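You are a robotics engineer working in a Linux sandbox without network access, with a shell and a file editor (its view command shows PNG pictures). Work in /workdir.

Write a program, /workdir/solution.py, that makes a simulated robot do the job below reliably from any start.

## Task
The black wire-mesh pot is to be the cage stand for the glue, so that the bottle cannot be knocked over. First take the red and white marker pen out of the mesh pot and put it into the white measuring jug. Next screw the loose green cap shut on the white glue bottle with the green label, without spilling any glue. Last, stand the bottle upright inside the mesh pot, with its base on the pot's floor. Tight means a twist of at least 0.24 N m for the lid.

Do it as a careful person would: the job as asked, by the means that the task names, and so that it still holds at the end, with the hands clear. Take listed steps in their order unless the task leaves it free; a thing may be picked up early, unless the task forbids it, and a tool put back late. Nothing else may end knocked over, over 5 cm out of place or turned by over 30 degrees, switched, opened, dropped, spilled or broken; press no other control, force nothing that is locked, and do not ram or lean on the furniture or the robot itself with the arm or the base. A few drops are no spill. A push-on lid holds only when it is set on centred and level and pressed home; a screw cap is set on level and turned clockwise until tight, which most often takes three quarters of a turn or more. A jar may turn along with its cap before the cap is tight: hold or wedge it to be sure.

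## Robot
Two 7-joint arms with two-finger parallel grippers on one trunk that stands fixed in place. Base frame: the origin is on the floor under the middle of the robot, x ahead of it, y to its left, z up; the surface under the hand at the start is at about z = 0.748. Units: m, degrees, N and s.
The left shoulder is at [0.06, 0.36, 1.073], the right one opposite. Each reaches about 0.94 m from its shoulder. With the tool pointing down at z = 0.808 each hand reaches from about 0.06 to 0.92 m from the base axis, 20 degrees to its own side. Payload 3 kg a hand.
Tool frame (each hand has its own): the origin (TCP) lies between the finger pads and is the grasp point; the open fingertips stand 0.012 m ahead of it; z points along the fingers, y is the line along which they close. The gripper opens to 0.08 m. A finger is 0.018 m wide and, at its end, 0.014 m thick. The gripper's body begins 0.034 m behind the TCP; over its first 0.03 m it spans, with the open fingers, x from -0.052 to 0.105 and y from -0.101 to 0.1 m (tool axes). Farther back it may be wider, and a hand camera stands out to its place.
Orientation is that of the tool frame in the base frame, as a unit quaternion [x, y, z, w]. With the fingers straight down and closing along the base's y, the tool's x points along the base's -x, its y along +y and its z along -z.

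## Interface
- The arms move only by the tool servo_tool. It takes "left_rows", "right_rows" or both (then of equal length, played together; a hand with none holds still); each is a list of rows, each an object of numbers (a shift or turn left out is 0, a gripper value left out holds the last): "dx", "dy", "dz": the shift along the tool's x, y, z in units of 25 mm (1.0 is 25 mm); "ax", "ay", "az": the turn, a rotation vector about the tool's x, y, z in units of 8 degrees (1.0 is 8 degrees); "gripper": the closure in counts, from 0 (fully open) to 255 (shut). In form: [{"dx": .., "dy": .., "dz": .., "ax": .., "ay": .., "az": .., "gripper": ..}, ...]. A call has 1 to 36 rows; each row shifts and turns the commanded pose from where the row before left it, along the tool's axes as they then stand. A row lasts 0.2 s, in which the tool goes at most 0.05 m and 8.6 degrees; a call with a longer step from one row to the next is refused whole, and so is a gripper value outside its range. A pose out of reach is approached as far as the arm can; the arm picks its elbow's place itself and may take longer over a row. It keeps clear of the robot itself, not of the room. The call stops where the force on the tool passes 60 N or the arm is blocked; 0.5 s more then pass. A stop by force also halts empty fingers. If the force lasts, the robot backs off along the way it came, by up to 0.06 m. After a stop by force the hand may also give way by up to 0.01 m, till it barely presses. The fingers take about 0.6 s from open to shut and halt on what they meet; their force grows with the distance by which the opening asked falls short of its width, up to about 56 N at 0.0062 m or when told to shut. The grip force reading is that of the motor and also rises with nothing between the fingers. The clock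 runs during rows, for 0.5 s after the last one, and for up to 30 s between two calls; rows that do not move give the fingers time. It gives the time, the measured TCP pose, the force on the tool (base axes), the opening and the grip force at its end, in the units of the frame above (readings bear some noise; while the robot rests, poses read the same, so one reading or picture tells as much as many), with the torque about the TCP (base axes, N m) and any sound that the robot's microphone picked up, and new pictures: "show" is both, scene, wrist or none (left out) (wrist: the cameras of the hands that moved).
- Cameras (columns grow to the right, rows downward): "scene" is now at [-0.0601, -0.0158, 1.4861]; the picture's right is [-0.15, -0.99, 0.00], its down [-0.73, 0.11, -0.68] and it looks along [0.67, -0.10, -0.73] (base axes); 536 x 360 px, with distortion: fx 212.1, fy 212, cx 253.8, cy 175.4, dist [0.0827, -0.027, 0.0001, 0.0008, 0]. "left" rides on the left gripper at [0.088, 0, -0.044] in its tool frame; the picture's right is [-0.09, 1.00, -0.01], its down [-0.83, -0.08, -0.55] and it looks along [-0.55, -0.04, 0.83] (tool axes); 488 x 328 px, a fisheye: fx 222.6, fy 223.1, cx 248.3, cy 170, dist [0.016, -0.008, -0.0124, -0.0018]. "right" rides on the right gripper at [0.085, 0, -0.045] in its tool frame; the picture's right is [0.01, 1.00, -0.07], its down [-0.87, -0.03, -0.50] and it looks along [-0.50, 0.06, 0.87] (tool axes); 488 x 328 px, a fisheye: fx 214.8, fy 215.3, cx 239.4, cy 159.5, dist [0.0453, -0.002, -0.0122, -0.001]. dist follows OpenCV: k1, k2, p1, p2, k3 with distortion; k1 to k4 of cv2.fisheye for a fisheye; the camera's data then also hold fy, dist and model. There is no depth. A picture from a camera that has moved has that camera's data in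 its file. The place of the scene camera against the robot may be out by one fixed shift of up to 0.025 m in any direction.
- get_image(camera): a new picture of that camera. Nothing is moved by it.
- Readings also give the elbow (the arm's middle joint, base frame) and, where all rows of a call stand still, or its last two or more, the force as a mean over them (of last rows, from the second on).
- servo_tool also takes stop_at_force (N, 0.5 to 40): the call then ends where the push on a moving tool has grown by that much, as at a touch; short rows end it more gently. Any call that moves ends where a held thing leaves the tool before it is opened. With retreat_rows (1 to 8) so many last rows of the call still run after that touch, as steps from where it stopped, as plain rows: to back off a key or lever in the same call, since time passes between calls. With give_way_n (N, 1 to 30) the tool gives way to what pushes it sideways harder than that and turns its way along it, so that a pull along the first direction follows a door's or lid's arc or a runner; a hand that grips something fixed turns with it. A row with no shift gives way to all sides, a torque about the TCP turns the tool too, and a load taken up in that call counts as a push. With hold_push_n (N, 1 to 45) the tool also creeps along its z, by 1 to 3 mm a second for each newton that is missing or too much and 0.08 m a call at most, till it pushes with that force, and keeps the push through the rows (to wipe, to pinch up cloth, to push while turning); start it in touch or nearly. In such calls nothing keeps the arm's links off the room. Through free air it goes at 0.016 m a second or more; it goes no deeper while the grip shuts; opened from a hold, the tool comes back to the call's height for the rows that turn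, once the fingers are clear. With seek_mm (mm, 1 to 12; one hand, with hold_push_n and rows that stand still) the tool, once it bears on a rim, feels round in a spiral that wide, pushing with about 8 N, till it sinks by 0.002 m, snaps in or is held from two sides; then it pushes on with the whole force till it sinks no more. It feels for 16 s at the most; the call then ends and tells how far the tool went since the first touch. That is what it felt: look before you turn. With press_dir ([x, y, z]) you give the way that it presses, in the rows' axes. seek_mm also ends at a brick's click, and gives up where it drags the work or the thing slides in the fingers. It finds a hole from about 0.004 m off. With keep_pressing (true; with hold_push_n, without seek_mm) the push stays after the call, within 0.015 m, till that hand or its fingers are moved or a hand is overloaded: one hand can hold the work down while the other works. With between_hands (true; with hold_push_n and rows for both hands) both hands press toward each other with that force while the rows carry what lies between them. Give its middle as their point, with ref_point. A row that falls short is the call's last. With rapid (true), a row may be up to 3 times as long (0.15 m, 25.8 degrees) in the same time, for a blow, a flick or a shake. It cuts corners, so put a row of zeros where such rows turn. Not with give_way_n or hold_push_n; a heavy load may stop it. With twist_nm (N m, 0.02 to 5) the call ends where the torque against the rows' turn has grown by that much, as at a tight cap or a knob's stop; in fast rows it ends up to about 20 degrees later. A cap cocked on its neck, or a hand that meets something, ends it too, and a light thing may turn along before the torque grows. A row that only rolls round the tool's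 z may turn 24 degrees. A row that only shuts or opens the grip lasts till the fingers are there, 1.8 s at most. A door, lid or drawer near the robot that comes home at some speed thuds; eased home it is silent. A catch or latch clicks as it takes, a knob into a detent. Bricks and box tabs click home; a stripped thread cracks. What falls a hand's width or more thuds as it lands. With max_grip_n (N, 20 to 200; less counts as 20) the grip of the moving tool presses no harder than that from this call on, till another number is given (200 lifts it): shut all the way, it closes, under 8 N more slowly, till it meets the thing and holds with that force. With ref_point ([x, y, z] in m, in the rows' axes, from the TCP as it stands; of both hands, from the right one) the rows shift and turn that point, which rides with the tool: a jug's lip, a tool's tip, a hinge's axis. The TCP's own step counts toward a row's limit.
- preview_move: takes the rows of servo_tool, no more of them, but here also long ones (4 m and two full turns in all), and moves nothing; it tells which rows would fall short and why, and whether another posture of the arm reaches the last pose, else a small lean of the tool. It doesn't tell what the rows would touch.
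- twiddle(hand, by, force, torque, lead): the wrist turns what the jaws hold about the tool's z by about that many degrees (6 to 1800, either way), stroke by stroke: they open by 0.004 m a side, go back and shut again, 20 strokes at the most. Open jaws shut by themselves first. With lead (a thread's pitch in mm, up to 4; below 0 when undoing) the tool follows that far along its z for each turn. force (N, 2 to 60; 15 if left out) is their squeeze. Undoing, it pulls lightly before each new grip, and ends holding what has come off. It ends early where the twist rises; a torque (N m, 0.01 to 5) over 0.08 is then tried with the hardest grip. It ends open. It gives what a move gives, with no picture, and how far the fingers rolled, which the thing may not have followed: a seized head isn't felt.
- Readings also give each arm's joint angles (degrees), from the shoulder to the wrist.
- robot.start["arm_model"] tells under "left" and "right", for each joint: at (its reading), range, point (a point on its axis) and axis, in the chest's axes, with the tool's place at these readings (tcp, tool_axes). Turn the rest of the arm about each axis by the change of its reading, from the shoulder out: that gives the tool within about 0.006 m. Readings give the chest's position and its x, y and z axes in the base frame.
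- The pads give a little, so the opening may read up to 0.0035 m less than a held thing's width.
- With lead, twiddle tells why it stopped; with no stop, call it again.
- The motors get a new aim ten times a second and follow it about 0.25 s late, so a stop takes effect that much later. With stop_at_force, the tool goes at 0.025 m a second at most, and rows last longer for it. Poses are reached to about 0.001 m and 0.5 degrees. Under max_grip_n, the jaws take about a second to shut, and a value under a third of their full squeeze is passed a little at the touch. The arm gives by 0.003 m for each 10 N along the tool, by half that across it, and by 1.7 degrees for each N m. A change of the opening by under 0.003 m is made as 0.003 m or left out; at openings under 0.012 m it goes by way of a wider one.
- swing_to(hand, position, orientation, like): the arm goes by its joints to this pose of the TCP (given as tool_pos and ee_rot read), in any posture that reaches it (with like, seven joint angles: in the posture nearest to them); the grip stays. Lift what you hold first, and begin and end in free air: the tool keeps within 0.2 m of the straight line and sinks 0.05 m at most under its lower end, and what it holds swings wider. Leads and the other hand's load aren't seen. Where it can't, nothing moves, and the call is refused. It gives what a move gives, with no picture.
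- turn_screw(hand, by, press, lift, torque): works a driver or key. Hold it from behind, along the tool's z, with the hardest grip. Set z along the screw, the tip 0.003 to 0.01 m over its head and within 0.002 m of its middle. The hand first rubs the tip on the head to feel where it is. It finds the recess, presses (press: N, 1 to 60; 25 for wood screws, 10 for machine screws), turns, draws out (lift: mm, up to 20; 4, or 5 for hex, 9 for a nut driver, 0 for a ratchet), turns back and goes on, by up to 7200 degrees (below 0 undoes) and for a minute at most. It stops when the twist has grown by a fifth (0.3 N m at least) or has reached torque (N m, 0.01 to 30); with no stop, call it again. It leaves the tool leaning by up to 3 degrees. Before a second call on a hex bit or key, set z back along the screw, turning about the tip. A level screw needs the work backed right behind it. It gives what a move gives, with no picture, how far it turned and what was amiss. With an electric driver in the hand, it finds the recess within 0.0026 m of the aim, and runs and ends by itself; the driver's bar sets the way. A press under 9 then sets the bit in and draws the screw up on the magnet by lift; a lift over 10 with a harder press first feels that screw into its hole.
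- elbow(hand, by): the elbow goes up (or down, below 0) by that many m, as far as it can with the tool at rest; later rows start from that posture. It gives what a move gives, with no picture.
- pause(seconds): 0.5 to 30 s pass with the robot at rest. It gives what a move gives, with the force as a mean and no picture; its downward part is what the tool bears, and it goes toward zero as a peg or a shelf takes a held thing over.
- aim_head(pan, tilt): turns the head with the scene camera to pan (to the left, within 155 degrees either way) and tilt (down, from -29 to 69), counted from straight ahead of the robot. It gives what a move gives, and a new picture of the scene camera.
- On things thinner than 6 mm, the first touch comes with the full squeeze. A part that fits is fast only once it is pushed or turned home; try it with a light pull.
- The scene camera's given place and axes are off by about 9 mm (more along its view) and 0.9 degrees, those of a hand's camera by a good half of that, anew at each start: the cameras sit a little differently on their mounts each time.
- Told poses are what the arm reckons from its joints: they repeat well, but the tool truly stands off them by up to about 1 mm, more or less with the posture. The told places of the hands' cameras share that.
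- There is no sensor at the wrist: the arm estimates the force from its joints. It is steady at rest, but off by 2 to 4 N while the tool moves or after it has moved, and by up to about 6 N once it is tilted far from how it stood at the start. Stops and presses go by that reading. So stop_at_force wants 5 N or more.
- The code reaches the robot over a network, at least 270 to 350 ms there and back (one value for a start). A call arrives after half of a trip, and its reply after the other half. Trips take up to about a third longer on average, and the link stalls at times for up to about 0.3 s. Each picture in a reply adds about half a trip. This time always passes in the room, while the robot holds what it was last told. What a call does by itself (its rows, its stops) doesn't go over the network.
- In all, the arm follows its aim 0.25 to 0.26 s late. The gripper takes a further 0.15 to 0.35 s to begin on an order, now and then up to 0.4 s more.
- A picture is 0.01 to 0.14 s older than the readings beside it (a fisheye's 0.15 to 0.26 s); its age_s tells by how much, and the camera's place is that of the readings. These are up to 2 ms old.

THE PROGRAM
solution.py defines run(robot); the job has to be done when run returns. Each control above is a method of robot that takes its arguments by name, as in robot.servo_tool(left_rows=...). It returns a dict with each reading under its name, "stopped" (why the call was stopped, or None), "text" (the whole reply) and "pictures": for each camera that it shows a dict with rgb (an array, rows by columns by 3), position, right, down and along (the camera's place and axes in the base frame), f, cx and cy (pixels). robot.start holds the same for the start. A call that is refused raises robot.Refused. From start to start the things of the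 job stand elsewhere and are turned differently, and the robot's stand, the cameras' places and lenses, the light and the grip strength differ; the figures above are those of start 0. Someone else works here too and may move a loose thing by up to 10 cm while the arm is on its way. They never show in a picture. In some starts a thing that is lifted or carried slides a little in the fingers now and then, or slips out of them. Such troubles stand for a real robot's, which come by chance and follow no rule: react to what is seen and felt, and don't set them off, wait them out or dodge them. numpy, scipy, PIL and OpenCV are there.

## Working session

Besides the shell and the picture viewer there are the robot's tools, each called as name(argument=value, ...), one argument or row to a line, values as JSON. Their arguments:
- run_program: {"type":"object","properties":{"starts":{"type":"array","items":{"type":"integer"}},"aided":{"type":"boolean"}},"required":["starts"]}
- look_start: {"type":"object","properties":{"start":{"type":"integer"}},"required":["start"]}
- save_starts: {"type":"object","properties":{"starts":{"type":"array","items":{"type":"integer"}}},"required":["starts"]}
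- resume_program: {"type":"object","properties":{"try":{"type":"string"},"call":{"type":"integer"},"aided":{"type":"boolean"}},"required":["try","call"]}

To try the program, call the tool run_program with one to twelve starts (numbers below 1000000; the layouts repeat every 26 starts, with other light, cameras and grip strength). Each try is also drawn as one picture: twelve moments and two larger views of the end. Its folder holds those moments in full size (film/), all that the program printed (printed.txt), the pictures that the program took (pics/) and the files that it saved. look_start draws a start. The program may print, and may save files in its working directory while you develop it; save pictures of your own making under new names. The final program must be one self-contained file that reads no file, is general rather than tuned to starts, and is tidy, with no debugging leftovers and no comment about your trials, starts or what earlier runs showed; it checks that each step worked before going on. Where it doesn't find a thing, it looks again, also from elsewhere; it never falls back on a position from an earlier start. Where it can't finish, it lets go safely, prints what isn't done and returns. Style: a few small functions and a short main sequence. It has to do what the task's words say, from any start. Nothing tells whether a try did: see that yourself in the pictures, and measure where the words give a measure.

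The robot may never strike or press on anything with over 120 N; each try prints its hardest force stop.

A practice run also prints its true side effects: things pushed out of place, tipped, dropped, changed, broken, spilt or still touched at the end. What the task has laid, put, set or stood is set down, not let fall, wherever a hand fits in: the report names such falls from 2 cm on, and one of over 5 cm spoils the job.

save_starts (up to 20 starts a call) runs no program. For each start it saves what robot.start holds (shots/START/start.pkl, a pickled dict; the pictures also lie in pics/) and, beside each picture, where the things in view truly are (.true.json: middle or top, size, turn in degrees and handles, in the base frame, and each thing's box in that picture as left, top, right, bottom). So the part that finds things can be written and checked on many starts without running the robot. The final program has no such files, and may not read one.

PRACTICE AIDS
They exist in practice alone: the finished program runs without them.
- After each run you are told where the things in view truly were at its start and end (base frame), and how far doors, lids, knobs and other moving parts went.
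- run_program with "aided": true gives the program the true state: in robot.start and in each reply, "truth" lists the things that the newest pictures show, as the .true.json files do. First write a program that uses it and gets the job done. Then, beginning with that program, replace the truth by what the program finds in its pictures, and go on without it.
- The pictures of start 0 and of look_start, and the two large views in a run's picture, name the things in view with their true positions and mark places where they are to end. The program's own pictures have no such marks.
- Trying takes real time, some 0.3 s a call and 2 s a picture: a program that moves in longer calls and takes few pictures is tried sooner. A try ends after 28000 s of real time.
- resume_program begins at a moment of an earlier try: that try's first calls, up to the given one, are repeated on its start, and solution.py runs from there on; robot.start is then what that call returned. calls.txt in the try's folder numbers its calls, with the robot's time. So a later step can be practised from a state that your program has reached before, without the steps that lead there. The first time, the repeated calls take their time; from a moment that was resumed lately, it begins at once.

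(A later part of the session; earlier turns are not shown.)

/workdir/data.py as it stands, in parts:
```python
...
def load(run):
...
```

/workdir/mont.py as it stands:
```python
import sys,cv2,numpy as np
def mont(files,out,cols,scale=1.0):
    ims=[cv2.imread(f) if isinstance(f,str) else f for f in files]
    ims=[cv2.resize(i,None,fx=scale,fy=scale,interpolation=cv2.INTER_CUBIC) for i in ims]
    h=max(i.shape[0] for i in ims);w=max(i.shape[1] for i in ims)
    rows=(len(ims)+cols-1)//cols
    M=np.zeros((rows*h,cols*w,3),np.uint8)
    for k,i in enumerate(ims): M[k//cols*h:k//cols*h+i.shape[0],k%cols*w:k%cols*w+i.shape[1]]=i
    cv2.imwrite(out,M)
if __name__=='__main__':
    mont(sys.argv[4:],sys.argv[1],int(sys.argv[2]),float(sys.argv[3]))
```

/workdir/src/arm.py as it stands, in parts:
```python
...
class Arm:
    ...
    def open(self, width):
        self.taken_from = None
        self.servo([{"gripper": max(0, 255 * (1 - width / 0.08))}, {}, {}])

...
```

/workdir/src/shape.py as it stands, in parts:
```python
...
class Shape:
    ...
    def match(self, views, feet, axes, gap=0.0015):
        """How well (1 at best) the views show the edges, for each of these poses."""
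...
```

```bash
cd /workdir && cat src/job.py
```

```text
# ---------------------------------------------------------------- picking and placing

TOP_GRIPS = {MARKER: (0.009, 0.017, 20), OPEN_BOTTLE: (0.004, 0.022, 20), SHUT_BOTTLE: (0.007, 0.0275, 40),
             CAP: (0, 0.027, 30)}  # depth under the upper end, width, force
SIDE_GRIPS = {MARKER: (0.012, 0.06, 0.08, 0.1, 0.123), SHUT_BOTTLE: (0.015, 0.06, 0.085), CAP: (0.008,)}  # distances from the foot

Grip = namedtuple("Grip", "cost arm pos rot lean height width force")


def roomiest(bench, thing, grips):
    """The cheapest of these grips, counting a lack of room as a cost."""
    rooms = [(grip, bench.room(grip.pos, grip.rot, grip.width + 0.035, thing)) for grip in grips]
    fitting = [grip._replace(cost=grip.cost + 3000 * max(0, 0.015 - room)) for grip, room in rooms if room > 0.002]
    if not fitting:
        raise Trouble(f"no hand gets at the {thing.shape.name}")
    return min(fitting, key=lambda grip: grip.cost)


def top_grips(bench, thing, way, lift):
    """The grips on the thing's upper end with which an arm can carry it upright along this way."""
    thing = thing if thing.axis[2] > 0 else thing.from_other_end()
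    depth, width, force = TOP_GRIPS[thing.shape]
    height = thing.shape.length - depth
    tilt = Rot.from_rotvec(unit(np.cross(UP, thing.axis)) * np.arcsin(span(thing.axis)))
    for arm, lean, wrist in product(bench.arms, range(0, 37, 4), range(-15, 290, 30)):
        pos = thing.at(height)
        rot = tilt * attitude(arm.heading(pos, wrist), lean)
        poses = [(pos, rot)] + [(place + height * UP, attitude(arm.heading(place), lean)) for place in way]
        if all(arm.reaches(p + rise * UP, r) for p, r in poses for rise in (0, max(lift, 0.24 - height))):
            cost = lean + abs(wrist - 15) / 10 + span(pos - arm.shoulder) + span(way[-1] - arm.shoulder)
            yield Grip(cost, arm, pos, rot, lean, height, width, force)


def side_grips(bench, thing):
    """The grips across a fallen thing, with the camera on the side that is to come up."""
    width = 2 * thing.shape.radius - 0.002
    ends = [thing, thing.from_other_end()] if thing.shape is MARKER else [thing]
    skews = range(-30, 31, 15) if level(thing.axis) else range(-180, 180, 20)
    for arm, end, height, skew, lean in product(bench.arms, ends, SIDE_GRIPS[thing.shape], skews, range(-20, 50, 16)):
        pos, rot = end.at(height) + 0.008 * UP, attitude(bearing(end.axis) + skew, lean)
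        if arm.reaches(pos, rot) and arm.reaches(bench.over(pos, 0.24), rot):
            awkward = abs(skew) * level(thing.axis) + abs(arm.wrist(pos, rot) - 35) / 30 + 10 * span(pos - arm.shoulder)
            yield Grip(awkward + lean + 100 * (height + (lean > 0 or height < 0.05)), arm, pos, rot, lean, height, width, 40)


def recheck(view, thing):
    """The thing as a close view shows it; it must still be where it was seen."""
    seen = thing.shape.find([view], grid(thing.foot, (0.04, 0.04), 0.005), thing.axis)
    if seen.score < 0.25 or span(seen.foot - thing.foot) > 0.01:
        raise Trouble(f"the {thing.shape.name} is no longer where it was")
    return seen


def pick(bench, thing, grip, lift):
    """Closes in on the thing under the hand's camera, grips it and lifts it."""
    arm, along = grip.arm, (grip.pos - thing.foot) @ thing.axis
    arm.open(grip.width + 0.035)
    arm.travel(bench.over(grip.pos, 0.24), grip.rot)
    for rise, approach in ((0.05, arm.move), (0, arm.creep)):
        pos = grip.pos + recheck(arm.look(), thing).at(along) - thing.at(along)
        approach(pos + rise * UP)
    arm.grip(grip.width, grip.force)
    arm.taken_from = pos, grip.rot, lift
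    arm.move(pos + lift * UP, step=0.02)


def fetch(bench, thing, *way):
    """Takes the thing by its upper end and carries it over these places. Returns the grip."""
    lift = bench.lift(thing, *way)
    grip = roomiest(bench, thing, top_grips(bench, thing, way, lift))
    pick(bench, thing, grip, lift)
    for place in way:
        grip.arm.travel(place + (grip.height + lift) * UP, attitude(grip.arm.heading(place), grip.lean), 0.015)
    return grip


def set_down(arm, pos):
    """Lowers the held thing till it bears, which is due with the hand at `pos`, and lets go till the hand is empty."""
    if arm.pos[2] > pos[2] + 0.04:
        arm.creep(pos + 0.03 * UP)
    if not arm.touch(pos - 0.012 * UP):
        raise Trouble("the held thing found nothing to stand on")
    pos = arm.pos
    for _ in range(8):
        arm.let_go()
        arm.shut(20)
        if arm.width < EMPTY:
            return
        arm.creep(pos + 0.001 * UP)
    raise Trouble(f"a thing clings to the {arm.side} hand")


def put_into(bench, thing, vessel):
    grip = fetch(bench, thing, bench.inland(bench.over(thing.foot)), bench.inland(vessel.foot), vessel.foot + FLOOR)
    arm = grip.arm
    pos = recheck(arm.look(), vessel).at(grip.height) + FLOOR
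    arm.move(np.r_[pos[:2], arm.pos[2]])
    arm.creep(pos + 0.08 * UP)
    recheck(arm.look(), vessel)
    set_down(arm, pos)


def stand_up(bench, thing):
    """Gives a fallen thing a quarter turn toward upright at a free spot. The cap tips the last of it by itself."""
    grip = roomiest(bench, thing, side_grips(bench, thing))
    arm = grip.arm
    height, lean = grip.height, grip.lean + 90
    if thing.shape is CAP:
        height, lean = 0.018, 57
    elif lean > 90 or height < 0.05:  # from such a grip it can only be laid where there is more room
        height, lean = grip.pos[2] - bench.height, grip.lean

    def suits(spot, heading):
        pos, rot = spot + height * UP, attitude(heading, grip.lean)
        return arm.reaches(pos, rot) and arm.reaches(pos + 0.15 * UP, rot) and bench.room(pos, rot, 0.08, thing) > 0.04

    spot, heading = bench.free_spot(arm, thing, height, lean, suits)
    lift = max(bench.lift(thing, grip.pos, spot), height + 0.01)
    pick(bench, thing, grip, lift)
    arm.travel(np.r_[spot[:2], arm.pos[2]], attitude(heading, grip.lean), 0.015)
    arm.move(spot + (height + 0.025) * UP, attitude(heading, lean), 0.015)
    set_down(arm, spot + height * UP)


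def make_safe(bench):
    """Puts back what a hand still holds, and takes both hands clear."""
    for arm in bench.arms:
        if arm.taken_from:
            pos, rot, lift = arm.taken_from
            arm.move(np.r_[arm.pos[:2], pos[2] + lift], step=0.015)
            arm.travel(pos + lift * UP, rot, 0.015)
            set_down(arm, pos)
        else:
            arm.let_go()
        bench.park(arm)


# ---------------------------------------------------------------- the cap

WAIST = 0.06  # the height at which the bottle is held against the cap's twist
HOVER = 0.185  # the height of the hand that brings the cap


def hold_bottle(right, bottle, heading):
    """Grips the standing bottle from the side."""
    rot = attitude(heading, 87)
    back = -0.075 * rot.apply(UP)
    right.swing(bottle.at(FREE_AIR) + back, rot)
    recheck(right.look(), bottle)
    right.creep(bottle.at(WAIST) + back)
    bottle = recheck(right.look(), bottle)
    right.creep(bottle.at(WAIST) + back / 25)
    right.grip(0.045, 40)


def set_cap_on(left, right, bottle, heading):
    """Lowers the cap onto the neck, and feels round till the holding hand's camera shows the neck covered."""
    left.move(np.r_[left.pos[:2], bottle.at(HOVER)[2]], step=0.02)
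    left.travel(bottle.at(HOVER), attitude(heading), 0.02)
    bottle = recheck(left.look(), bottle)
    left.creep(bottle.at(HOVER - 0.012))
    left.touch(bottle.at(0.135))
    neck = np.array([[bottle.at(0.1335) - 0.0112 * flat(heading + a) for a in (-25, 0, 25)]])
    for spiral in (4, 7, 10, None):
        if np.all(right.look().colours(neck) @ GREEN > 0.1):
            return
        if spiral:
            left.servo([{}] * 3, hold_push_n=8, seek_mm=spiral)
    raise Trouble("the cap does not go down over the neck")


def twist_taken(left):
    """Turns the cap on by single degrees with the hardest grip, lets go, and returns the twist that it bore."""
    def twist():
        return (left.reply["left_moment"][2] - left.reply["right_moment"][2]) / 2

    slack = twist()
    left.grip(0.027, 200)
    for _ in range(12):
        left.servo([{"az": 1 / 8}, {}, {}])
        if twist() - slack > 0.5:
            break
    loaded = twist()
    left.open(0.036)
    return loaded - max(slack, twist())


def turn_tight(left, seat, heading):
    """Turns the cap clockwise, stroke by stroke, till it resists and bears more than the twist asked for."""
    for rows in [9] + [18] * 11:
        resists = left.servo([{"az": 0.5}] * rows, hold_push_n=5, twist_nm=0.35)
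        left.open(0.036)
        if resists:
            left.move(seat, attitude(heading + 10))
            if (twist := twist_taken(left)) > 0.33:
                return print(f"The cap is tightened with {twist:.2f} N m.")
        left.move(seat, attitude(heading + 36))
        left.grip(0.027, 30)
    raise Trouble("the cap does not get tight")


def screw_shut(bench, bottle, cap, heading):
    """Screws the cap on; without `cap` it sits on the neck already. One that is hard to get at is only shifted."""
    left, right = bench.arms
    if cap:
        spot, _ = bench.free_spot(left, cap._replace(foot=bottle.foot), CAP.length, 0,
                                  lambda spot, _: (spot - bottle.foot) @ flat(heading + 90) > 0.22)
        grip = fetch(bench, cap, spot)
        if grip.arm is right or grip.lean:
            return set_down(grip.arm, spot + grip.height * UP)
        left.taken_from = spot + grip.height * UP, left.rot, HOVER
        hold_bottle(right, bottle, heading)
        set_cap_on(left, right, bottle, heading)
    else:
        hold_bottle(right, bottle, heading)
        pick(bench, bottle, Grip(0, left, bottle.at(0.142), attitude(heading), 0, 0.142, 0.027, 30), 0)
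    turn_tight(left, bench.over(left.pos, 0.141), heading)
    bench.cap_tight = True


# ---------------------------------------------------------------- the job

def marker_into_jug(bench):
    marker = bench.thing("marker")
    if level(marker.axis):
        return stand_up(bench, marker)
    put_into(bench, marker, bench.thing("jug"))


def cap_onto_bottle(bench):
    """Does the next thing that capping needs: rights or shifts the bottle, rights the cap, or screws it on."""
    bottle = bench.thing("bottle")
    cap = bench.thing("cap") if bottle.shape is OPEN_BOTTLE else None
    if level(bottle.axis):
        return stand_up(bench, bottle)

    def suits(spot, heading):
        return bench.left.reaches(spot + 0.22 * UP, attitude(heading - 36)) and (
            not cap or span(spot - cap.foot) > 0.145 and bench.lift(bottle, spot) < 0.06)

    spot, heading = bench.free_spot(bench.right, bottle, WAIST, 87, suits)
    if span(spot - bottle.foot) > 0.015:
        grip = fetch(bench, bottle, spot)
        set_down(grip.arm, spot + grip.height * UP)
    elif cap and cap.axis[2] < 0.9:
        stand_up(bench, cap)
    else:
        screw_shut(bench, bottle, cap, heading)


def bottle_into_pot(bench):
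    bottle, pot = bench.thing("bottle"), bench.thing("pot")
    bench.cap_tight = False  # unless the bottle arrives without a fall
    put_into(bench, bottle, pot)
    bench.cap_tight = bench.bottle_in_pot = True


def steps_left(bench):
    steps = ((marker_into_jug, bench.marker_in_jug), (cap_onto_bottle, bench.cap_tight),
             (bottle_into_pot, bench.bottle_in_pot))
    return [step for step, done in steps if not done]


def attempt(action, bench):
    """Runs the action and tells whether it worked out."""
    try:
        action(bench)
        return True
    except Trouble as trouble:
        print("Trouble:", trouble)
        bench.troubles[str(trouble)] += 1
        return False


def run(robot):
    bench = Bench(robot)
    while bench.surveys < 30 and max(bench.troubles.values(), default=0) < 4:
        if attempt(Bench.survey, bench):
            if not steps_left(bench):
                return print("The job is done.")
            attempt(steps_left(bench)[0], bench)
        if not attempt(make_safe, bench) and not attempt(make_safe, bench):
            break
    print("Not done:", ", ".join(step.__name__.replace("_", " ") for step in steps_left(bench)) or "the last check")
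```

```bash
cd /workdir && cat src/rec.py src/inj.py tr.sh plan2.py; ls
```

```text
import pickle, traceback, time
TN={'marker':'marker pen','jug':'measuring jug','pot':'pen pot','cap':'lid','bottle':'glue bottle'}
class Recorder:
    def __init__(s, robot):
        s._r=robot; s.start=robot.start; s.Refused=robot.Refused; s.log=[]; s.last=robot.start; s.n=0; s.T={}; s.sv=0; s.prev=None; s.hook=None
        s.trace=open('trace.txt','w'); s.note(robot.start,'start')
    def say(s,*a): print(s.n,*a,file=s.trace,flush=True)
    def note(s,r,tag):
        for t in r.get('truth') or []:
            s.T[t['name']]=t
        for c,p in (r.get('pictures') or {}).items():
            q=dict(p); q['png']=cv2.imencode('.png',q.pop('rgb'))[1]
            s.log.append(dict(n=s.n,sv=s.sv,tag=tag,cam=c,pic=q,truth=r.get('truth'),state={k:v for k,v in s.last.items() if k not in('pictures','text','truth')}))
    def __getattr__(s,name):
        def f(**k):
            tag='/'.join(fr.name for fr in traceback.extract_stack()[:-1] if 'solution' in fr.filename and fr.name not in ('run','job','servo','line','w','call','attempt'))
            try: r=(s.hook and s.hook(name,tag,k)) or getattr(s._r,name)(**k)
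            except s.Refused as e: s.say(tag,'REFUSED',e,k if name=='swing_to' else '');raise
            s.n+=1
            if 'time_s' in r:
                s.last=r
                h=k.get('hand') or ('left' if 'left_rows' in k else 'right')
                o={a:b for a,b in k.items() if not a.endswith('rows') and a not in('position','orientation','like','hand')}
                s.say(r['time_s'],tag,h[0],o or '',r[h+'_tool_pos'],'w',r[h+'_gripper_width'],r[h+'_grip_force'],'F',r[h+'_contact_force'],'Mz',r['left_moment'][2],r['right_moment'][2],'q',[round(x) for x in r[h+'_joint angles']],(r['stopped'] or '')[:80],r.get('heard') or '')
            s.note(r,tag)
            T={n:(t.get('centre'),t['yaw'],t.get('tilt')) for n in TN for t in[s.T.get(TN[n])] if t and 'centre' in t}
            ch={n:v for n,v in T.items() if not s.prev or s.prev.get(n)!=v}
            if ch: s.say('   T',ch)
            s.prev={**(s.prev or {}),**T}
            return r
        return f
def brief(t):
    tr=REC.T.get(TN[t.shape.name]);c=t.at(t.shape.length/2);e=''
    if tr:
        p=np.array(tr.get('centre') or tr['top'])-(t.shape is JUG)*0.014*flat(tr['yaw']);e=f'e{span(c-p)*1000:.0f}'
    return f"{t.shape.name}{'S'*(t.shape is SHUT_BOTTLE)} {t.score:.2f} ({c[0]:.3f},{c[1]:.3f}) {e}"+(f" tilt{np.degrees(np.arccos(t.axis[2])):.0f}@{bearing(t.axis):.0f}" if t.axis[2]<0.999 else '')
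def wrap():
    global recheck,roomiest
    sv,rc,ro=Bench.survey,recheck,roomiest
    def w(b):
        REC.bench=b;REC.sv=b.surveys
        try: sv(b)
        finally: REC.say('SURVEY',round(b.height,4),b.marker_in_jug,[brief(t) for n,t in b.things.items() if n in TN])
    Bench.survey=w
    def w(v,t,*a):
        r=rc(v,t,*a);REC.say('RECHECK',brief(r));return r
    recheck=w
    def w(b,t,g):
        r=ro(b,t,g);REC.say('GRIP',r and (r.arm.side,round(r.cost),r.lean,round(r.height,3),round(r.arm.wrist(r.pos,r.rot))));return r
    roomiest=w
job=run
def run(robot):
    global REC
    REC=Recorder(robot);wrap()
    if 'inject' in globals(): inject(REC)
    try: job(REC)
    finally:
        b=REC.__dict__.get('bench')
        if b: REC.log[0]['cal']=dict(left=b.left.mount,right=b.right.mount,z=b.height)
        pickle.dump(REC.log,open('log.pkl','wb'))

def inject(REC):
    import json
    b=[t for t in REC.start['truth'] if t['name']=='glue bottle'][0]['centre']
    LAY={1:(.67,-.1),2:(.65,-.06),3:(.59,-.01),6:(.75,.18),7:(.66,.07),9:(.75,-.02),11:(.65,-.03),14:(.63,.15),16:(.64,.07),20:(.8,0),21:(.72,.1),23:(.78,-.15),5:(.6,.2),13:(.73,-.13),25:(.718,.085)}
    k=min(LAY,key=lambda k:np.hypot(*np.subtract(LAY[k],b[:2])))
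    what,tilt,drop=FAULTS[k];st={'n':0};r=REC._r
    def hook(name,tag,kw):
        if name!='servo_tool' or st.get('done'): return
        key={'marker':'marker_into_jug/put_into/fetch/travel','cap':'set_cap_on/travel','bottle':'bottle_into_pot/put_into/fetch/travel','cock':'set_cap_on/creep'}[what]
        side='left_rows' if 'left_rows' in kw else 'right_rows';rows=kw[side]
        if key not in tag or (len(rows)<9 and what!='cock'): return
        st['done']=1;print('INJECT',what,tilt)
        if what=='cock': return r.servo_tool(**{side:[{'ay':tilt/16}]*2+[{'dx':-0.016*np.radians(tilt)/0.025}]})
        r.servo_tool(**{side:rows[:len(rows)//(3 if what=='bottle' else 2)]})
        n=int(abs(tilt)/8)+1
        r.servo_tool(**{side:[{'dz':drop/0.1}]*4+[{'ay':tilt/8/n}]*n+[{},{},{'gripper':0},{},{},{},{}]+[{'ay':-tilt/8/n}]*n+[{'dz':-drop/0.1}]*4})
        return r.servo_tool(**{side:[{'gripper':255},{},{},{}]},max_grip_n=200)
    REC.hook=hook
FAULTS={1:('marker',20,0.05),3:('marker',-20,0),9:('marker',-15,0.05),23:('marker',20,0.05),
 2:('cap',70,0),6:('cap',-60,0),7:('cap',40,0),11:('cap',-40,0),14:('cap',-90,0),21:('cap',20,0),
 16:('bottle',0,0),25:('bottle',-25,0)}
#!/bin/bash
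# usage: tr.sh run from to
awk -v a=${2:-0} -v b=${3:-99999} '$1>=a && $1<=b' /workdir/runs/$1/trace.txt | grep -v -E " survey/|/park/" | sed -E "s/cap_onto_bottle\///;s/marker_into_jug\///;s/bottle_into_pot\///;s/screw_shut\///;s/\/move / /;s/\{'[a-z_]+'.*\} \[/[/;s/, /,/g;s/stopped in row/STOP/;s/ \((left|right) hand\): the//" | cut -c1-${4:-190}
from plan import *
from collections import Counter
F=[];rng=np.random.default_rng(1)
def free(b,n,p,r):
    a,f,k=b.strip
    return f+min(r,0.04)<p@a<k+0.02 and all(span(p-o.foot)>r+o.shape.radius+0.005 for m,o in b.things.items() if m!=n and (n,m) not in(('jug','handle'),('pot','marker')))
for mode in sys.argv[1:]:
  C=Counter()
  for k in list(S)*6:
    b=bench(k);T=b.things
    while True:
        d=flat(rng.uniform(0,360))
        if mode in T:
            sh=d*rng.uniform(0.03,0.1)
            if not free(b,mode,T[mode].foot+sh,T[mode].shape.radius): continue
            for n in {'jug':['jug','handle'],'pot':['pot','marker']}.get(mode,[mode]): T[n]=T[n]._replace(foot=T[n].foot+sh)
        elif mode=='lm':
            p=T['pot'].foot+(T['jug'].foot-T['pot'].foot)*rng.uniform()+d*0.09
            if not all(free(b,'marker',p+d*x,0.01) for x in(-0.065,0,0.065)): continue
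            T['marker']=T['marker']._replace(foot=p-d*0.067+0.009*UP,axis=d)
        elif mode in('ic','sc'):
            p=b.inland(T['bottle'].foot)+LEFT*rng.uniform(0,0.22)+d*rng.uniform(0,0.11)
            if not free(b,'cap',p,0.014): continue
            d=flat(rng.uniform(0,360))
            T['cap']=T['cap']._replace(foot=p+0.016*UP,axis=-UP) if mode=='ic' else T['cap']._replace(foot=p+0.014*UP,axis=d)
        elif mode=='lb':
            p=T['pot'].foot+(T['bottle'].foot-T['pot'].foot)*rng.uniform()+d*0.09
            if not all(free(b,'bottle',p+d*x,0.024) for x in(-0.05,0,0.05)): continue
            T['bottle']=Thing(1,p-d*0.07+0.024*UP,d,SHUT_BOTTLE);del T['cap'],T['marker'];b.marker_in_jug=True
        break
    T0={n:(t.foot,t.axis,t.shape.length,t.shape.radius) for n,t in T.items()};ok,o=dry(b);ok or F.append((mode,k,T0,o));C['ok' if ok else o[-1]]+=1
  print(mode,dict(C))
pickle.dump(F,open('fail_'+sys.argv[1]+'.pkl','wb'))
base.py
build.sh
cal
data.py
fail_lm.pkl
fail_pot.pkl
info.py
mont.py
p1.txt
p2.txt
pics
plan.py
plan2.py
probes.pkl
runs
scenes.pkl
shots
solution.py
src
src_014
src_old
start0
t1.py
t10.py
t11.py
t12.py
t13.py
t14.py
t15.py
t2.py
t3.py
t4.py
t5.py
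t6.py
t7.py
t8.py
t9.py
tr.sh
v
```

```bash
cd /workdir && cat plan.py data.py t5.py; ls runs | tail -30; python - <<'E'
import json,glob
o=[]
for s in range(40):
    for f in glob.glob(f'shots/{s}/pics/*scene*.true.json'):
        T=json.load(open(f));T=T if isinstance(T,list) else T.get('things',T)
        o+=[(s,t.get('tilt')) for t in T if t['name']=='lid']
print(o)
E
grep -h -E "slipped|no longer|INJECT" runs/*/printed.txt | cut -c1-50 | sort | uniq -c | sort -rn | head -40
```

```text
# offline planning dry run: executes the step logic with teleporting things
from data import *
import data as D, sys
S=pickle.load(open('scenes.pkl','rb'));START=pickle.load(open('shots/0/start.pkl','rb'))
def bench(k):
    b=Bench(NS(start=START));s=S[k];b.height=s['z'];b.strip=s['strip'];b.things={n:Thing(*t[:3],getattr(D,t[3])) for n,t in s['things'].items()};return b
def dry(b):
    out=[];st={}
    def pick(bench,thing,grip,lift): st['t']=thing;st['g']=grip;st['turn']=False;out.append(f"{thing.shape.name[0]}:{grip.arm.side[0]}{grip.lean}/{grip.cost:.0f}^{lift*100:.0f}")
    def set_down(arm,pos):
        t=st['t'];n=t.shape.name;f=b.over(pos);out[-1]+=f'>{span(f-t.foot)*100:.0f}'
        if span(f-b.things['jug'].foot)<0.02: del b.things[n];b.marker_in_jug=True;return
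        ax=UP
        g=st['g']
        if n!='cap' and level(t.axis) and (g.lean>0 or g.height<0.05): ax=flat(st['h']);f=f+t.shape.radius*UP-g.height*ax
        if n=='cap' and t.axis[2]<0.9:
            turn=57-st['g'].lean
            if t.axis[2]<-0.5: ax=flat(st['h']) if turn>70 else -UP
            else: ax=UP if turn>40 else flat(st['h'])
            if ax[2]<0.9: f=f+(0.014 if level(ax) else 0.008)*UP-0.008*ax
        b.things[n]=t._replace(foot=f+np.r_[np.random.normal(0,0.001,2),0],axis=ax)
    def hold(right,bottle,h): out.append(f'H{h:.0f}e{(bottle.foot@b.strip[0]-b.strip[1])*100:.0f}')
    def tight(*a): b.things.pop('cap',None);b.things['bottle']=b.things['bottle']._replace(shape=SHUT_BOTTLE)
    def mv(s,pos,rot=None,*a,**k):
        if rot is not None: st['h']=bearing(rot.apply(AHEAD))
    D.pick,D.set_down,D.hold_bottle,D.turn_tight=pick,set_down,hold,tight;D.set_cap_on=lambda *a:0;D.recheck=lambda v,t:t
    Arm.travel=Arm.move=Arm.creep=mv;Arm.look=lambda s:0
    for i in range(12):
        if not steps_left(b): return True,out
        try: steps_left(b)[0](b)
        except Trouble as e: return False,out+[str(e)]
    return False,out
if __name__=='__main__':
    for k in sorted(S): ok,o=dry(bench(k));print(k,ok,*o)
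import pickle,glob,cv2,numpy as np,sys
from mont import mont
np.set_printoptions(precision=4,suppress=True,linewidth=170)
NAMES={'pen':'marker pen','jug':'measuring jug','pot':'pen pot','cap':'lid','bottle':'glue bottle'}
def load(run):
    L=pickle.load(open(f'{run}/log.pkl','rb'));T={}
    for e in L:
        e['pic']['rgb']=cv2.imdecode(e['pic'].pop('png'),1)
        T=dict(T)
        for t in e['truth'] or []: T[t['name']]=t
        e['T']=T
    for a,b in zip(L[-2::-1],L[:0:-1]): a['T']={**b['T'],**a['T']}
    return L
def foot(e,name,z):
    t=e['T'][NAMES[name]];p=np.array(t.get('centre') or t['top'])
    if name=='jug': p[:2]-=0.014*np.array([np.cos(np.radians(t['yaw'])),np.sin(np.radians(t['yaw']))])
    p[2]=z;return p
def table(L): return L[0]['T']['glue bottle']['foot_top_z'][0]
exec(compile(''.join(open(f'src/{n}.py').read() for n in('head','view','shape','arm','job')),'solution.py','exec'))
from types import SimpleNamespace as NS
def mk(e,M=None):
    s=e['state'];c=e['cam']
    v=View(e['pic'],NS(pos=np.array(s[c+'_tool_pos']),rot=Rot.from_quat(s[c+'_ee_rot']),width=s[c+'_gripper_width'],mount=np.zeros(6) if M is None else M[c]));v.e=e;return v
def surv(L,M=None): return [mk(e,M) for e in L if e['cam']!='scene' and e['tag'][:5]=='surve']
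def bench_of(M,V):
    b=Bench(NS(start=pickle.load(open('shots/0/start.pkl','rb'))));b.height=M['z'];b.strip=bare_strip(V,b.height)
    b.things=find_things(V,grid(b.over((b.strip[1]+0.19,-0.1)),(0.25,0.7),0.005));return b
from data import *
import os
from multiprocessing import Pool
def scene(run):
    L=load(run)
    if os.path.exists('cal/'+run[5:]): M=pickle.load(open('cal/'+run[5:],'rb'));E=L
    else: M=L[0]['cal'];E=[e for e in L if e['sv']==0]
    b=bench_of(M,surv(E,M));N={v:k for k,v in globals().items() if isinstance(v,Shape)}
    return dict(z=b.height,strip=b.strip,things={n:(*t[:3],N[t.shape]) for n,t in b.things.items()})
if __name__=='__main__':
    R={}
    for r in ['runs/'+c[4:] for c in sorted(glob.glob('cal/*'))]+sorted(glob.glob('runs/01[67]*')): R[int(r.split('start')[1])%26]=r
    cv2.setNumThreads(1)
    pickle.dump(dict(zip(R,Pool(2).map(scene,R.values()))),open('scenes.pkl','wb'));print(sorted(R))
014_start13
014_start17
014_start23
015_start13
016_start10
016_start13
016_start17
016_start23
017_start0
017_start12
017_start15
017_start17
017_start19
017_start22
017_start24
017_start25
017_start26
017_start4
017_start5
017_start8
018_start1
018_start11
018_start14
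018_start16
018_start23
018_start25
018_start3
018_start6
018_start7
018_start9
[(0, 0), (1, 0), (2, 0), (4, 0), (5, 0), (7, 0), (8, 0), (9, 0), (12, 0), (13, 0), (15, 0), (16, 0), (17, 0), (19, 0), (21, 0), (24, 0), (25, 0), (26, 0), (27, 0), (29, 0), (31, 0), (32, 0), (33, 0), (35, 0), (36, 0), (37, 0)]
     13 Trouble: a thing slipped out of the right hand at 
      3 Trouble: the marker is no longer where it was
      3 Trouble: a thing slipped out of the left hand at [
      2 INJECT marker 20
      1 INJECT marker -20
      1 INJECT marker -15
      1 INJECT cap -90
      1 INJECT cap -60
      1 INJECT cap -40
      1 INJECT bottle 0
      1 INJECT bottle -25
```

```bash
cd /workdir && grep -H -E "Trouble|INJECT" runs/01[4-8]*/printed.txt | cut -c6-150; cat runs/018_start1/printed.txt | tail -12 | cut -c1-400; ./tr.sh 018_start1 150 215 | cut -c1-220
```

```text
014_start10/printed.txt:Trouble: stopped in row 5 (right hand): the held thing left the tool; the commanded pose is now the measured one
014_start10/printed.txt:Trouble: stopped in row 10 (left hand): the held thing left the tool; the commanded pose is now the measured one
014_start10/printed.txt:Trouble: it found no way there; nothing moved
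014_start10/printed.txt:Trouble: stopped in row 8 (left hand): the held thing left the tool; the commanded pose is now the measured one
014_start10/printed.txt:Trouble: it found no way there; nothing moved
014_start10/printed.txt:Trouble: it found no way there; nothing moved
014_start10/printed.txt:Trouble: stopped in row 4 (left hand): the held thing left the tool; the commanded pose is now the measured one
014_start10/printed.txt:Trouble: no hand gets at the cap
014_start10/printed.txt:Trouble: no hand gets at the cap
014_start10/printed.txt:Trouble: no hand gets at the cap
014_start10/printed.txt:Trouble: no hand gets at the cap
014_start10/printed.txt:Trouble: no hand gets at the cap
014_start10/printed.txt:Trouble: no hand gets at the cap
014_start10/printed.txt:Trouble: no hand gets at the cap
014_start10/printed.txt:Trouble: no hand gets at the cap
014_start10/printed.txt:Trouble: no hand gets at the cap
014_start10/printed.txt:Trouble: no hand gets at the cap
014_start10/printed.txt:Trouble: no hand gets at the cap
014_start13/printed.txt:Trouble: stopped in row 4 (right hand): the held thing left the tool; the commanded pose is now the measured one
014_start13/printed.txt:Trouble: stopped in row 4 (right hand): the held thing left the tool; the commanded pose is now the measured one
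014_start13/printed.txt:Trouble: the left hand does not get to [ 0.699 -0.07   0.978]
014_start13/printed.txt:Trouble: the left hand does not get to [ 0.699 -0.07   0.978]
014_start13/printed.txt:Trouble: the cap is not to be seen
014_start13/printed.txt:Trouble: the cap is not to be seen
014_start13/printed.txt:Trouble: the cap is not to be seen
014_start13/printed.txt:Trouble: the cap is not to be seen
014_start13/printed.txt:Trouble: the cap is not to be seen
014_start13/printed.txt:Trouble: the cap is not to be seen
014_start13/printed.txt:Trouble: the cap is not to be seen
014_start13/printed.txt:Trouble: the cap is not to be seen
014_start13/printed.txt:Trouble: the cap is not to be seen
014_start13/printed.txt:Trouble: the cap is not to be seen
014_start13/printed.txt:Trouble: the cap is not to be seen
014_start13/printed.txt:Trouble: the cap is not to be seen
014_start13/printed.txt:Trouble: the cap is not to be seen
014_start13/printed.txt:Trouble: the cap is not to be seen
014_start17/printed.txt:Trouble: stopped in row 4 (right hand): the held thing left the tool; the commanded pose is now the measured one
014_start17/printed.txt:Trouble: stopped in row 12 (right hand): the held thing left the tool; the commanded pose is now the measured one
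014_start17/printed.txt:Trouble: the left hand does not get to [ 0.73  -0.034  0.973]
014_start17/printed.txt:Trouble: the left hand does not get to [ 0.73  -0.035  0.973]
014_start17/printed.txt:Trouble: the left hand does not get to [ 0.73  -0.036  0.973]
014_start17/printed.txt:Trouble: stopped in row 7 (left hand): the held thing left the tool; the commanded pose is now the measured one
014_start17/printed.txt:Trouble: the left hand does not get to [ 0.73  -0.037  0.973]
014_start17/printed.txt:Trouble: the cap is not to be seen
014_start17/printed.txt:Trouble: the cap is not to be seen
014_start17/printed.txt:Trouble: the cap is not to be seen
014_start17/printed.txt:Trouble: the cap is not to be seen
014_start17/printed.txt:Trouble: the cap is not to be seen
014_start17/printed.txt:Trouble: the cap is not to be seen
014_start17/printed.txt:Trouble: the cap is not to be seen
014_start17/printed.txt:Trouble: the cap is not to be seen
014_start17/printed.txt:Trouble: the cap is not to be seen
014_start17/printed.txt:Trouble: the cap is not to be seen
014_start17/printed.txt:Trouble: the cap is not to be seen
014_start23/printed.txt:Trouble: the left hand does not get to [ 0.685 -0.106  0.966]
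014_start23/printed.txt:Trouble: the left hand does not get to [ 0.685 -0.106  0.966]
014_start23/printed.txt:Trouble: the left hand does not get to [ 0.686 -0.107  0.966]
014_start23/printed.txt:Trouble: the left hand does not get to [ 0.685 -0.107  0.966]
014_start23/printed.txt:Trouble: the left hand does not get to [ 0.685 -0.108  0.966]
014_start23/printed.txt:Trouble: the left hand does not get to [ 0.685 -0.108  0.966]
014_start23/printed.txt:Trouble: the left hand does not get to [ 0.684 -0.109  0.966]
014_start23/printed.txt:Trouble: the left hand does not get to [ 0.684 -0.109  0.966]
014_start23/printed.txt:Trouble: the left hand does not get to [ 0.684 -0.109  0.966]
014_start23/printed.txt:Trouble: the left hand does not get to [ 0.684 -0.11   0.966]
014_start23/printed.txt:Trouble: the left hand does not get to [ 0.684 -0.11   0.966]
014_start23/printed.txt:Trouble: the left hand does not get to [ 0.684 -0.111  0.966]
014_start23/printed.txt:Trouble: the left hand does not get to [ 0.684 -0.112  0.966]
014_start23/printed.txt:Trouble: the left hand does not get to [ 0.683 -0.112  0.966]
014_start23/printed.txt:Trouble: the left hand does not get to [ 0.682 -0.111  0.966]
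014_start23/printed.txt:Trouble: the left hand does not get to [ 0.682 -0.112  0.966]
014_start23/printed.txt:Trouble: the left hand does not get to [ 0.682 -0.113  0.966]
014_start23/printed.txt:Trouble: the left hand does not get to [ 0.682 -0.117  0.966]
016_start10/printed.txt:Trouble: a thing slipped out of the right hand at [0.8287 0.0354 0.9431]
016_start10/printed.txt:Trouble: the cap does not get tight
016_start17/printed.txt:Trouble: the left hand does not get to [ 0.74 -0.03  1.07]
016_start17/printed.txt:Trouble: the left hand does not get to [ 0.74 -0.03  1.09]
017_start0/printed.txt:Trouble: a thing slipped out of the right hand at [ 0.5932 -0.054   0.963 ]
017_start0/printed.txt:Trouble: no hand gets at the cap
017_start0/printed.txt:Trouble: no hand gets at the cap
017_start0/printed.txt:Trouble: no hand gets at the cap
017_start0/printed.txt:Trouble: no hand gets at the cap
017_start15/printed.txt:Trouble: a thing slipped out of the left hand at [0.7537 0.0878 0.9576]
017_start15/printed.txt:Trouble: a thing slipped out of the left hand at [0.7545 0.0859 0.9624]
017_start24/printed.txt:Trouble: a thing slipped out of the right hand at [ 0.744  -0.0837  0.9448]
017_start26/printed.txt:Trouble: a thing slipped out of the right hand at [ 0.5794 -0.3236  1.053 ]
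017_start26/printed.txt:Trouble: the marker is not to be seen
017_start26/printed.txt:Trouble: the marker is not to be seen
017_start26/printed.txt:Trouble: the marker is not to be seen
017_start26/printed.txt:Trouble: the marker is not to be seen
018_start1/printed.txt:Trouble: a thing slipped out of the right hand at [0.8223 0.0179 0.996 ]
018_start1/printed.txt:INJECT marker 20
018_start1/printed.txt:Trouble: a thing slipped out of the right hand at [ 0.7517 -0.1783  1.0559]
018_start1/printed.txt:Trouble: a thing slipped out of the right hand at [ 0.7312 -0.177   0.8896]
018_start1/printed.txt:Trouble: the marker is no longer where it was
018_start11/printed.txt:Trouble: a thing slipped out of the right hand at [ 0.8004 -0.1576  1.0428]
018_start11/printed.txt:Trouble: the marker is no longer where it was
018_start11/printed.txt:Trouble: the marker is no longer where it was
018_start11/printed.txt:Trouble: a thing slipped out of the left hand at [0.7361 0.193  0.9411]
018_start11/printed.txt:INJECT cap -40
018_start14/printed.txt:INJECT cap -90
018_start14/printed.txt:Trouble: the rows must be a list of 1 to 36 entries
018_start16/printed.txt:INJECT bottle 0
018_start16/printed.txt:Trouble: a thing slipped out of the right hand at [ 0.6976 -0.0489  1.0133]
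018_start23/printed.txt:INJECT marker 20
018_start23/printed.txt:Trouble: a thing slipped out of the right hand at [ 0.6214 -0.2722  1.0482]
018_start25/printed.txt:INJECT bottle -25
018_start3/printed.txt:INJECT marker -20
018_start3/printed.txt:Trouble: a thing slipped out of the right hand at [ 0.6419 -0.3301  1.0432]
018_start3/printed.txt:Trouble: the marker is not to be seen
018_start3/printed.txt:Trouble: the marker is not to be seen
018_start3/printed.txt:Trouble: the marker is not to be seen
018_start3/printed.txt:Trouble: the marker is not to be seen
018_start6/printed.txt:INJECT cap -60
018_start7/printed.txt:Trouble: a thing slipped out of the right hand at [ 0.7447 -0.2449  1.0589]
018_start7/printed.txt:Trouble: there is no free spot for the marker
018_start7/printed.txt:Trouble: there is no free spot for the marker
018_start7/printed.txt:Trouble: there is no free spot for the marker
018_start7/printed.txt:Trouble: there is no free spot for the marker
018_start9/printed.txt:INJECT marker -15
018_start9/printed.txt:Trouble: a thing slipped out of the right hand at [ 0.6706 -0.3234  1.0495]
018_start9/printed.txt:Trouble: the held thing found nothing to stand on
018_start9/printed.txt:Trouble: the jug is not to be seen
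018_start9/printed.txt:Trouble: the jug is not to be seen
018_start9/printed.txt:Trouble: the jug is not to be seen
018_start9/printed.txt:Trouble: the jug is not to be seen
Trouble: a thing slipped out of the right hand at [0.8223 0.0179 0.996 ]
INJECT marker 20
Trouble: a thing slipped out of the right hand at [ 0.7517 -0.1783  1.0559]
Trouble: a thing slipped out of the right hand at [ 0.7312 -0.177   0.8896]
Trouble: the marker is no longer where it was
The cap is tightened with 0.49 N m.
The job is done.
150 SURVEY 0.7545 False ['jug 0.71 (0.654,-0.359) e0','pot 0.53 (0.807,0.015) e1','bottle 0.77 (0.673,-0.104) e1','marker 0.65 (0.700,-0.174) e1 tilt90@176','cap 0.89 (0.700,0.245) e1']
150 GRIP ('right',-3,-20,0.1,19)
151 342.8 stand_up/pick/open r  [0.5501,-0.43,1.0741] w 0.0506 0.1 F [-1.1,-1.1,-0.4] Mz 0.01 0.0 q [-7,-9,-1,128,0,61,-158]  
152 345.8 stand_up/pick/travel r  [0.7319,-0.1754,0.995] w 0.0506 0.0 F [-2.4,0.3,1.2] Mz 0.0 -0.02 q [8,48,10,56,-1,96,-160]  
153 RECHECK marker 0.84 (0.700,-0.174) e2 tilt90@176
154 348.8 stand_up/pick r  [0.7329,-0.1765,0.8214] w 0.0506 0.0 F [-0.9,1.0,1.2] Mz -0.01 -0.05 q [7,58,10,64,-3,78,-161]  
155 RECHECK marker 0.74 (0.699,-0.175) e3 tilt90@177
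156 352.7 stand_up/pick/creep r [0.7317,-0.1775,0.7718] w 0.0506 0.1 F [-2.3,-1.0,0.6] Mz -0.03 0.04 q [7,63,10,63,-3,74,-161]  
157 355.6 stand_up/pick/grip/shut r [0.7317,-0.1776,0.7719] w 0.017 35.1 F [-2.4,-1.1,0.6] Mz -0.01 0.03 q [7,63,10,63,-3,74,-161]  
157    T {'marker': ([0.701,-0.174,0.765],-5.0,125)}
158 357.9 stand_up/pick r  [0.7312,-0.177,0.8896] w 0.0006 0.1 F [-1.8,1.7,-1.3] Mz -0.01 0.0 q [8,52,10,65,-2,83,-161] STOP 7 held thing left the tool; the commanded pose  
158    T {'marker': ([0.714,-0.178,0.765],-6.0,108)}
159 359.4 make_safe/let_go/open l  [0.5496,0.4305,1.0755] w 0.08 0.1 F [0.8,0.7,3.1] Mz 0.0 0.09 q [-5,-9,-3,129,0,60,-158]  
160 361.5 make_safe/let_go l  [0.549,0.4304,1.1234] w 0.08 0.0 F [-2.5,-0.2,2.3] Mz 0.08 0.1 q [-5,-11,-3,124,0,68,-158]  
161 363.1 make_safe/park l  [0.5491,0.4303,1.0744] w 0.08 0.1 F [-1.5,-1.2,3.2] Mz 0.03 0.05 q [-5,-9,-3,129,0,60,-158]  
165 369.0 make_safe/let_go/open r  [0.7312,-0.177,0.8895] w 0.0259 0.0 F [-1.5,1.5,-1.5] Mz -0.04 0.04 q [8,52,10,65,-2,83,-161]  
166 371.1 make_safe/let_go r  [0.7472,-0.1783,0.9344] w 0.0259 0.0 F [-2.1,0.9,-0.5] Mz -0.01 -0.14 q [8,54,10,54,-2,92,-161]  
167 373.1 make_safe/park r  [0.7458,-0.1779,1.0395] w 0.0259 0.1 F [-1.2,1.3,0.1] Mz -0.05 0.0 q [10,62,10,23,-2,114,-160]  
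206 SURVEY 0.7545 False ['jug 0.70 (0.655,-0.359) e0','pot 0.56 (0.806,0.015) e1','bottle 0.75 (0.672,-0.104) e1','marker 0.71 (0.714,-0.178) e0 tilt90@174','cap 0.90 (0.700,0.246) e1']
206 GRIP ('right',-5,-20,0.08,21)
207 476.5 stand_up/pick/open r  [0.5506,-0.4296,1.0744] w 0.0509 0.0 F [-1.1,-1.2,-0.5] Mz 0.01 -0.15 q [-5,-9,-3,128,-1,61,-158]  
208 479.3 stand_up/pick/travel r  [0.7268,-0.1791,0.9946] w 0.0509 0.1 F [-1.4,0.1,0.7] Mz -0.08 -0.02 q [8,45,8,60,1,94,-159]  
209 RECHECK marker 0.82 (0.713,-0.179) e1 tilt90@174
210 482.4 stand_up/pick r  [0.7255,-0.1797,0.8216] w 0.0509 0.1 F [-1.3,0.4,0.3] Mz -0.05 -0.1 q [8,55,9,68,-1,76,-160]  
210    T {'marker': ([0.69,-0.257,0.765],-24.0,21)}
211    T {'marker': ([0.7,-0.234,0.764],-23.0,169)}
212 484.4 make_safe/let_go/open l  [0.5507,0.4298,1.0745] w 0.08 0.1 F [-1.6,0.3,2.0] Mz -0.06 -0.09 q [-4,-9,-4,128,-1,61,-157]  
212    T {'marker': ([0.703,-0.227,0.763],-23.0,145)}
213 486.4 make_safe/let_go l  [0.5504,0.4299,1.1219] w 0.08 0.0 F [-0.8,0.4,2.8] Mz -0.02 -0.05 q [-8,-11,0,123,0,68,-158]  
214 488.1 make_safe/park l  [0.5505,0.43,1.0747] w 0.08 0.1 F [-1.7,0.7,3.0] Mz 0.03 0.0 q [-7,-9,-1,128,0,61,-158]  
```

```bash
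cd /workdir && python - <<'E'
import glob,re
for r in sorted(glob.glob('runs/01[678]*')):
    L=open(r+'/trace.txt').read().split('\n');z=None;o=[];last=None
    for i,l in enumerate(L):
        m=re.match(r'\d+ SURVEY ([\d.]+)',l)
        if m: z=float(m[1])
        m=re.match(r'\d+ [\d.]+ (\S+) \w .*?\[([-\d.]+), ([-\d.]+), ([-\d.]+)\] w',l)
        if not m: continue
        if 'left the tool' in l: o.append('SLIP:'+m[1].split('/')[0][:3]+'/'+'/'.join(m[1].split('/')[-2:]))
        if m[1].endswith('touch'): last=(m[1][:3]+('S' if 'set_cap' in m[1] else ''),round((float(m[4])-z)*1000))
        elif last: o.append('%s%d'%last);last=None
    print(r[5:],*o)
E
```

```text
016_start10 SLIP:mar/pick/move mar128 cap138 capS157 bot139
016_start13 mar127 cap134 capS145 bot139
016_start17 mar128 cap145 cap145 capS146
016_start23 mar127 cap135 capS145 bot140
017_start0 SLIP:mar/pick/move mar135
017_start12 mar127 cap145 cap135 capS144 bot140
017_start15 SLIP:mar/pick/move SLIP:mar/pick/move mar127 cap134 capS147 bot139
017_start17 mar127 cap144 cap134 capS146 bot139
017_start19 mar129 cap134 capS146 bot140
017_start22 mar128 cap134 capS145 bot139
017_start24 SLIP:mar/pick/move mar128 capS154 bot139
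017_start25 mar128 capS144 bot139
017_start26 SLIP:mar/travel/move
017_start4 mar128 cap133 cap15 cap134 capS144 bot138
017_start5 mar128 cap134 capS154 bot139
017_start8 mar128 cap134 capS144 bot139
018_start1 SLIP:mar/pick/move SLIP:mar/pick/move mar128 mar129 cap134 capS145 bot140
018_start11 SLIP:mar/pick/move mar132 cap134 SLIP:cap/set_cap_on/move capS154 bot139
018_start14 mar129 cap134 mak17 capS146 bot139
018_start16 mar127 cap134 capS144 bot139
018_start23 mar60 mar132 cap134 capS145 bot139
018_start25 mar127 capS146 bot139
018_start3
018_start6 mar128 cap134 capS145 bot140
018_start7 SLIP:mar/travel/move
018_start9 mar68 mak17
```

```bash
cd /workdir && ls runs/018_start3 runs/018_start3/film | head -40; cat mont.py; python - <<'E'
from data import *
L=load('runs/018_start3')
E=[e for e in L if e['sv']==1 and e['tag'][:5]=='surve']
im=[e['pic']['rgb'] for e in E]
im=np.vstack([np.hstack(im[i:i+3]) for i in (0,3,6)])
cv2.imwrite('v/a.png',im[...,::-1])
print(E[0]['T'].keys(),E[-1]['T']['marker pen'])
E
```

```text
runs/018_start3:
calls.txt
film
film.png
log.pkl
pics
printed.txt
solution.py
trace.txt

runs/018_start3/film:
00_0s.png
01_29s.png
02_49s.png
03_71s.png
04_109s.png
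05_139s.png
06_166s.png
07_233s.png
08_292s.png
09_384s.png
10_458s.png
11_556s.png
import sys,cv2,numpy as np
def mont(files,out,cols,scale=1.0):
    ims=[cv2.imread(f) if isinstance(f,str) else f for f in files]
    ims=[cv2.resize(i,None,fx=scale,fy=scale,interpolation=cv2.INTER_CUBIC) for i in ims]
    h=max(i.shape[0] for i in ims);w=max(i.shape[1] for i in ims)
    rows=(len(ims)+cols-1)//cols
    M=np.zeros((rows*h,cols*w,3),np.uint8)
    for k,i in enumerate(ims): M[k//cols*h:k//cols*h+i.shape[0],k%cols*w:k%cols*w+i.shape[1]]=i
    cv2.imwrite(out,M)
if __name__=='__main__':
    mont(sys.argv[4:],sys.argv[1],int(sys.argv[2]),float(sys.argv[3]))
dict_keys(['marker pen', 'measuring jug', 'glue bottle', 'pen pot', 'sponge', 'rinsing bowl', 'round paintbrush', 'fine paintbrush', 'thick wash brush', 'lid', 'heat tool switch', 'brush jar', 'craft heat tool', 'flowered water mug', 'paint box lid', 'white paint cake', 'yellow paint cake', 'scarlet paint cake', 'crimson paint cake', 'bright blue paint cake', 'dark blue paint cake', 'light green paint cake', 'felt pen', 'bauble card', 'pencil', 'felt pen cap', 'rubber stamp', 'small dipper cup', 'black paint cake', 'dark brown paint cake', 'dark green paint cake', 'watercolour paint box']) {'name': 'marker pen', 'centre': [0.717, -0.346, 0.774], 'size': [0.135, 0.02, 0.018], 'yaw': 169.0, 'tilt': 139, 'foot_top_z': [0.737, 0.81]}
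```

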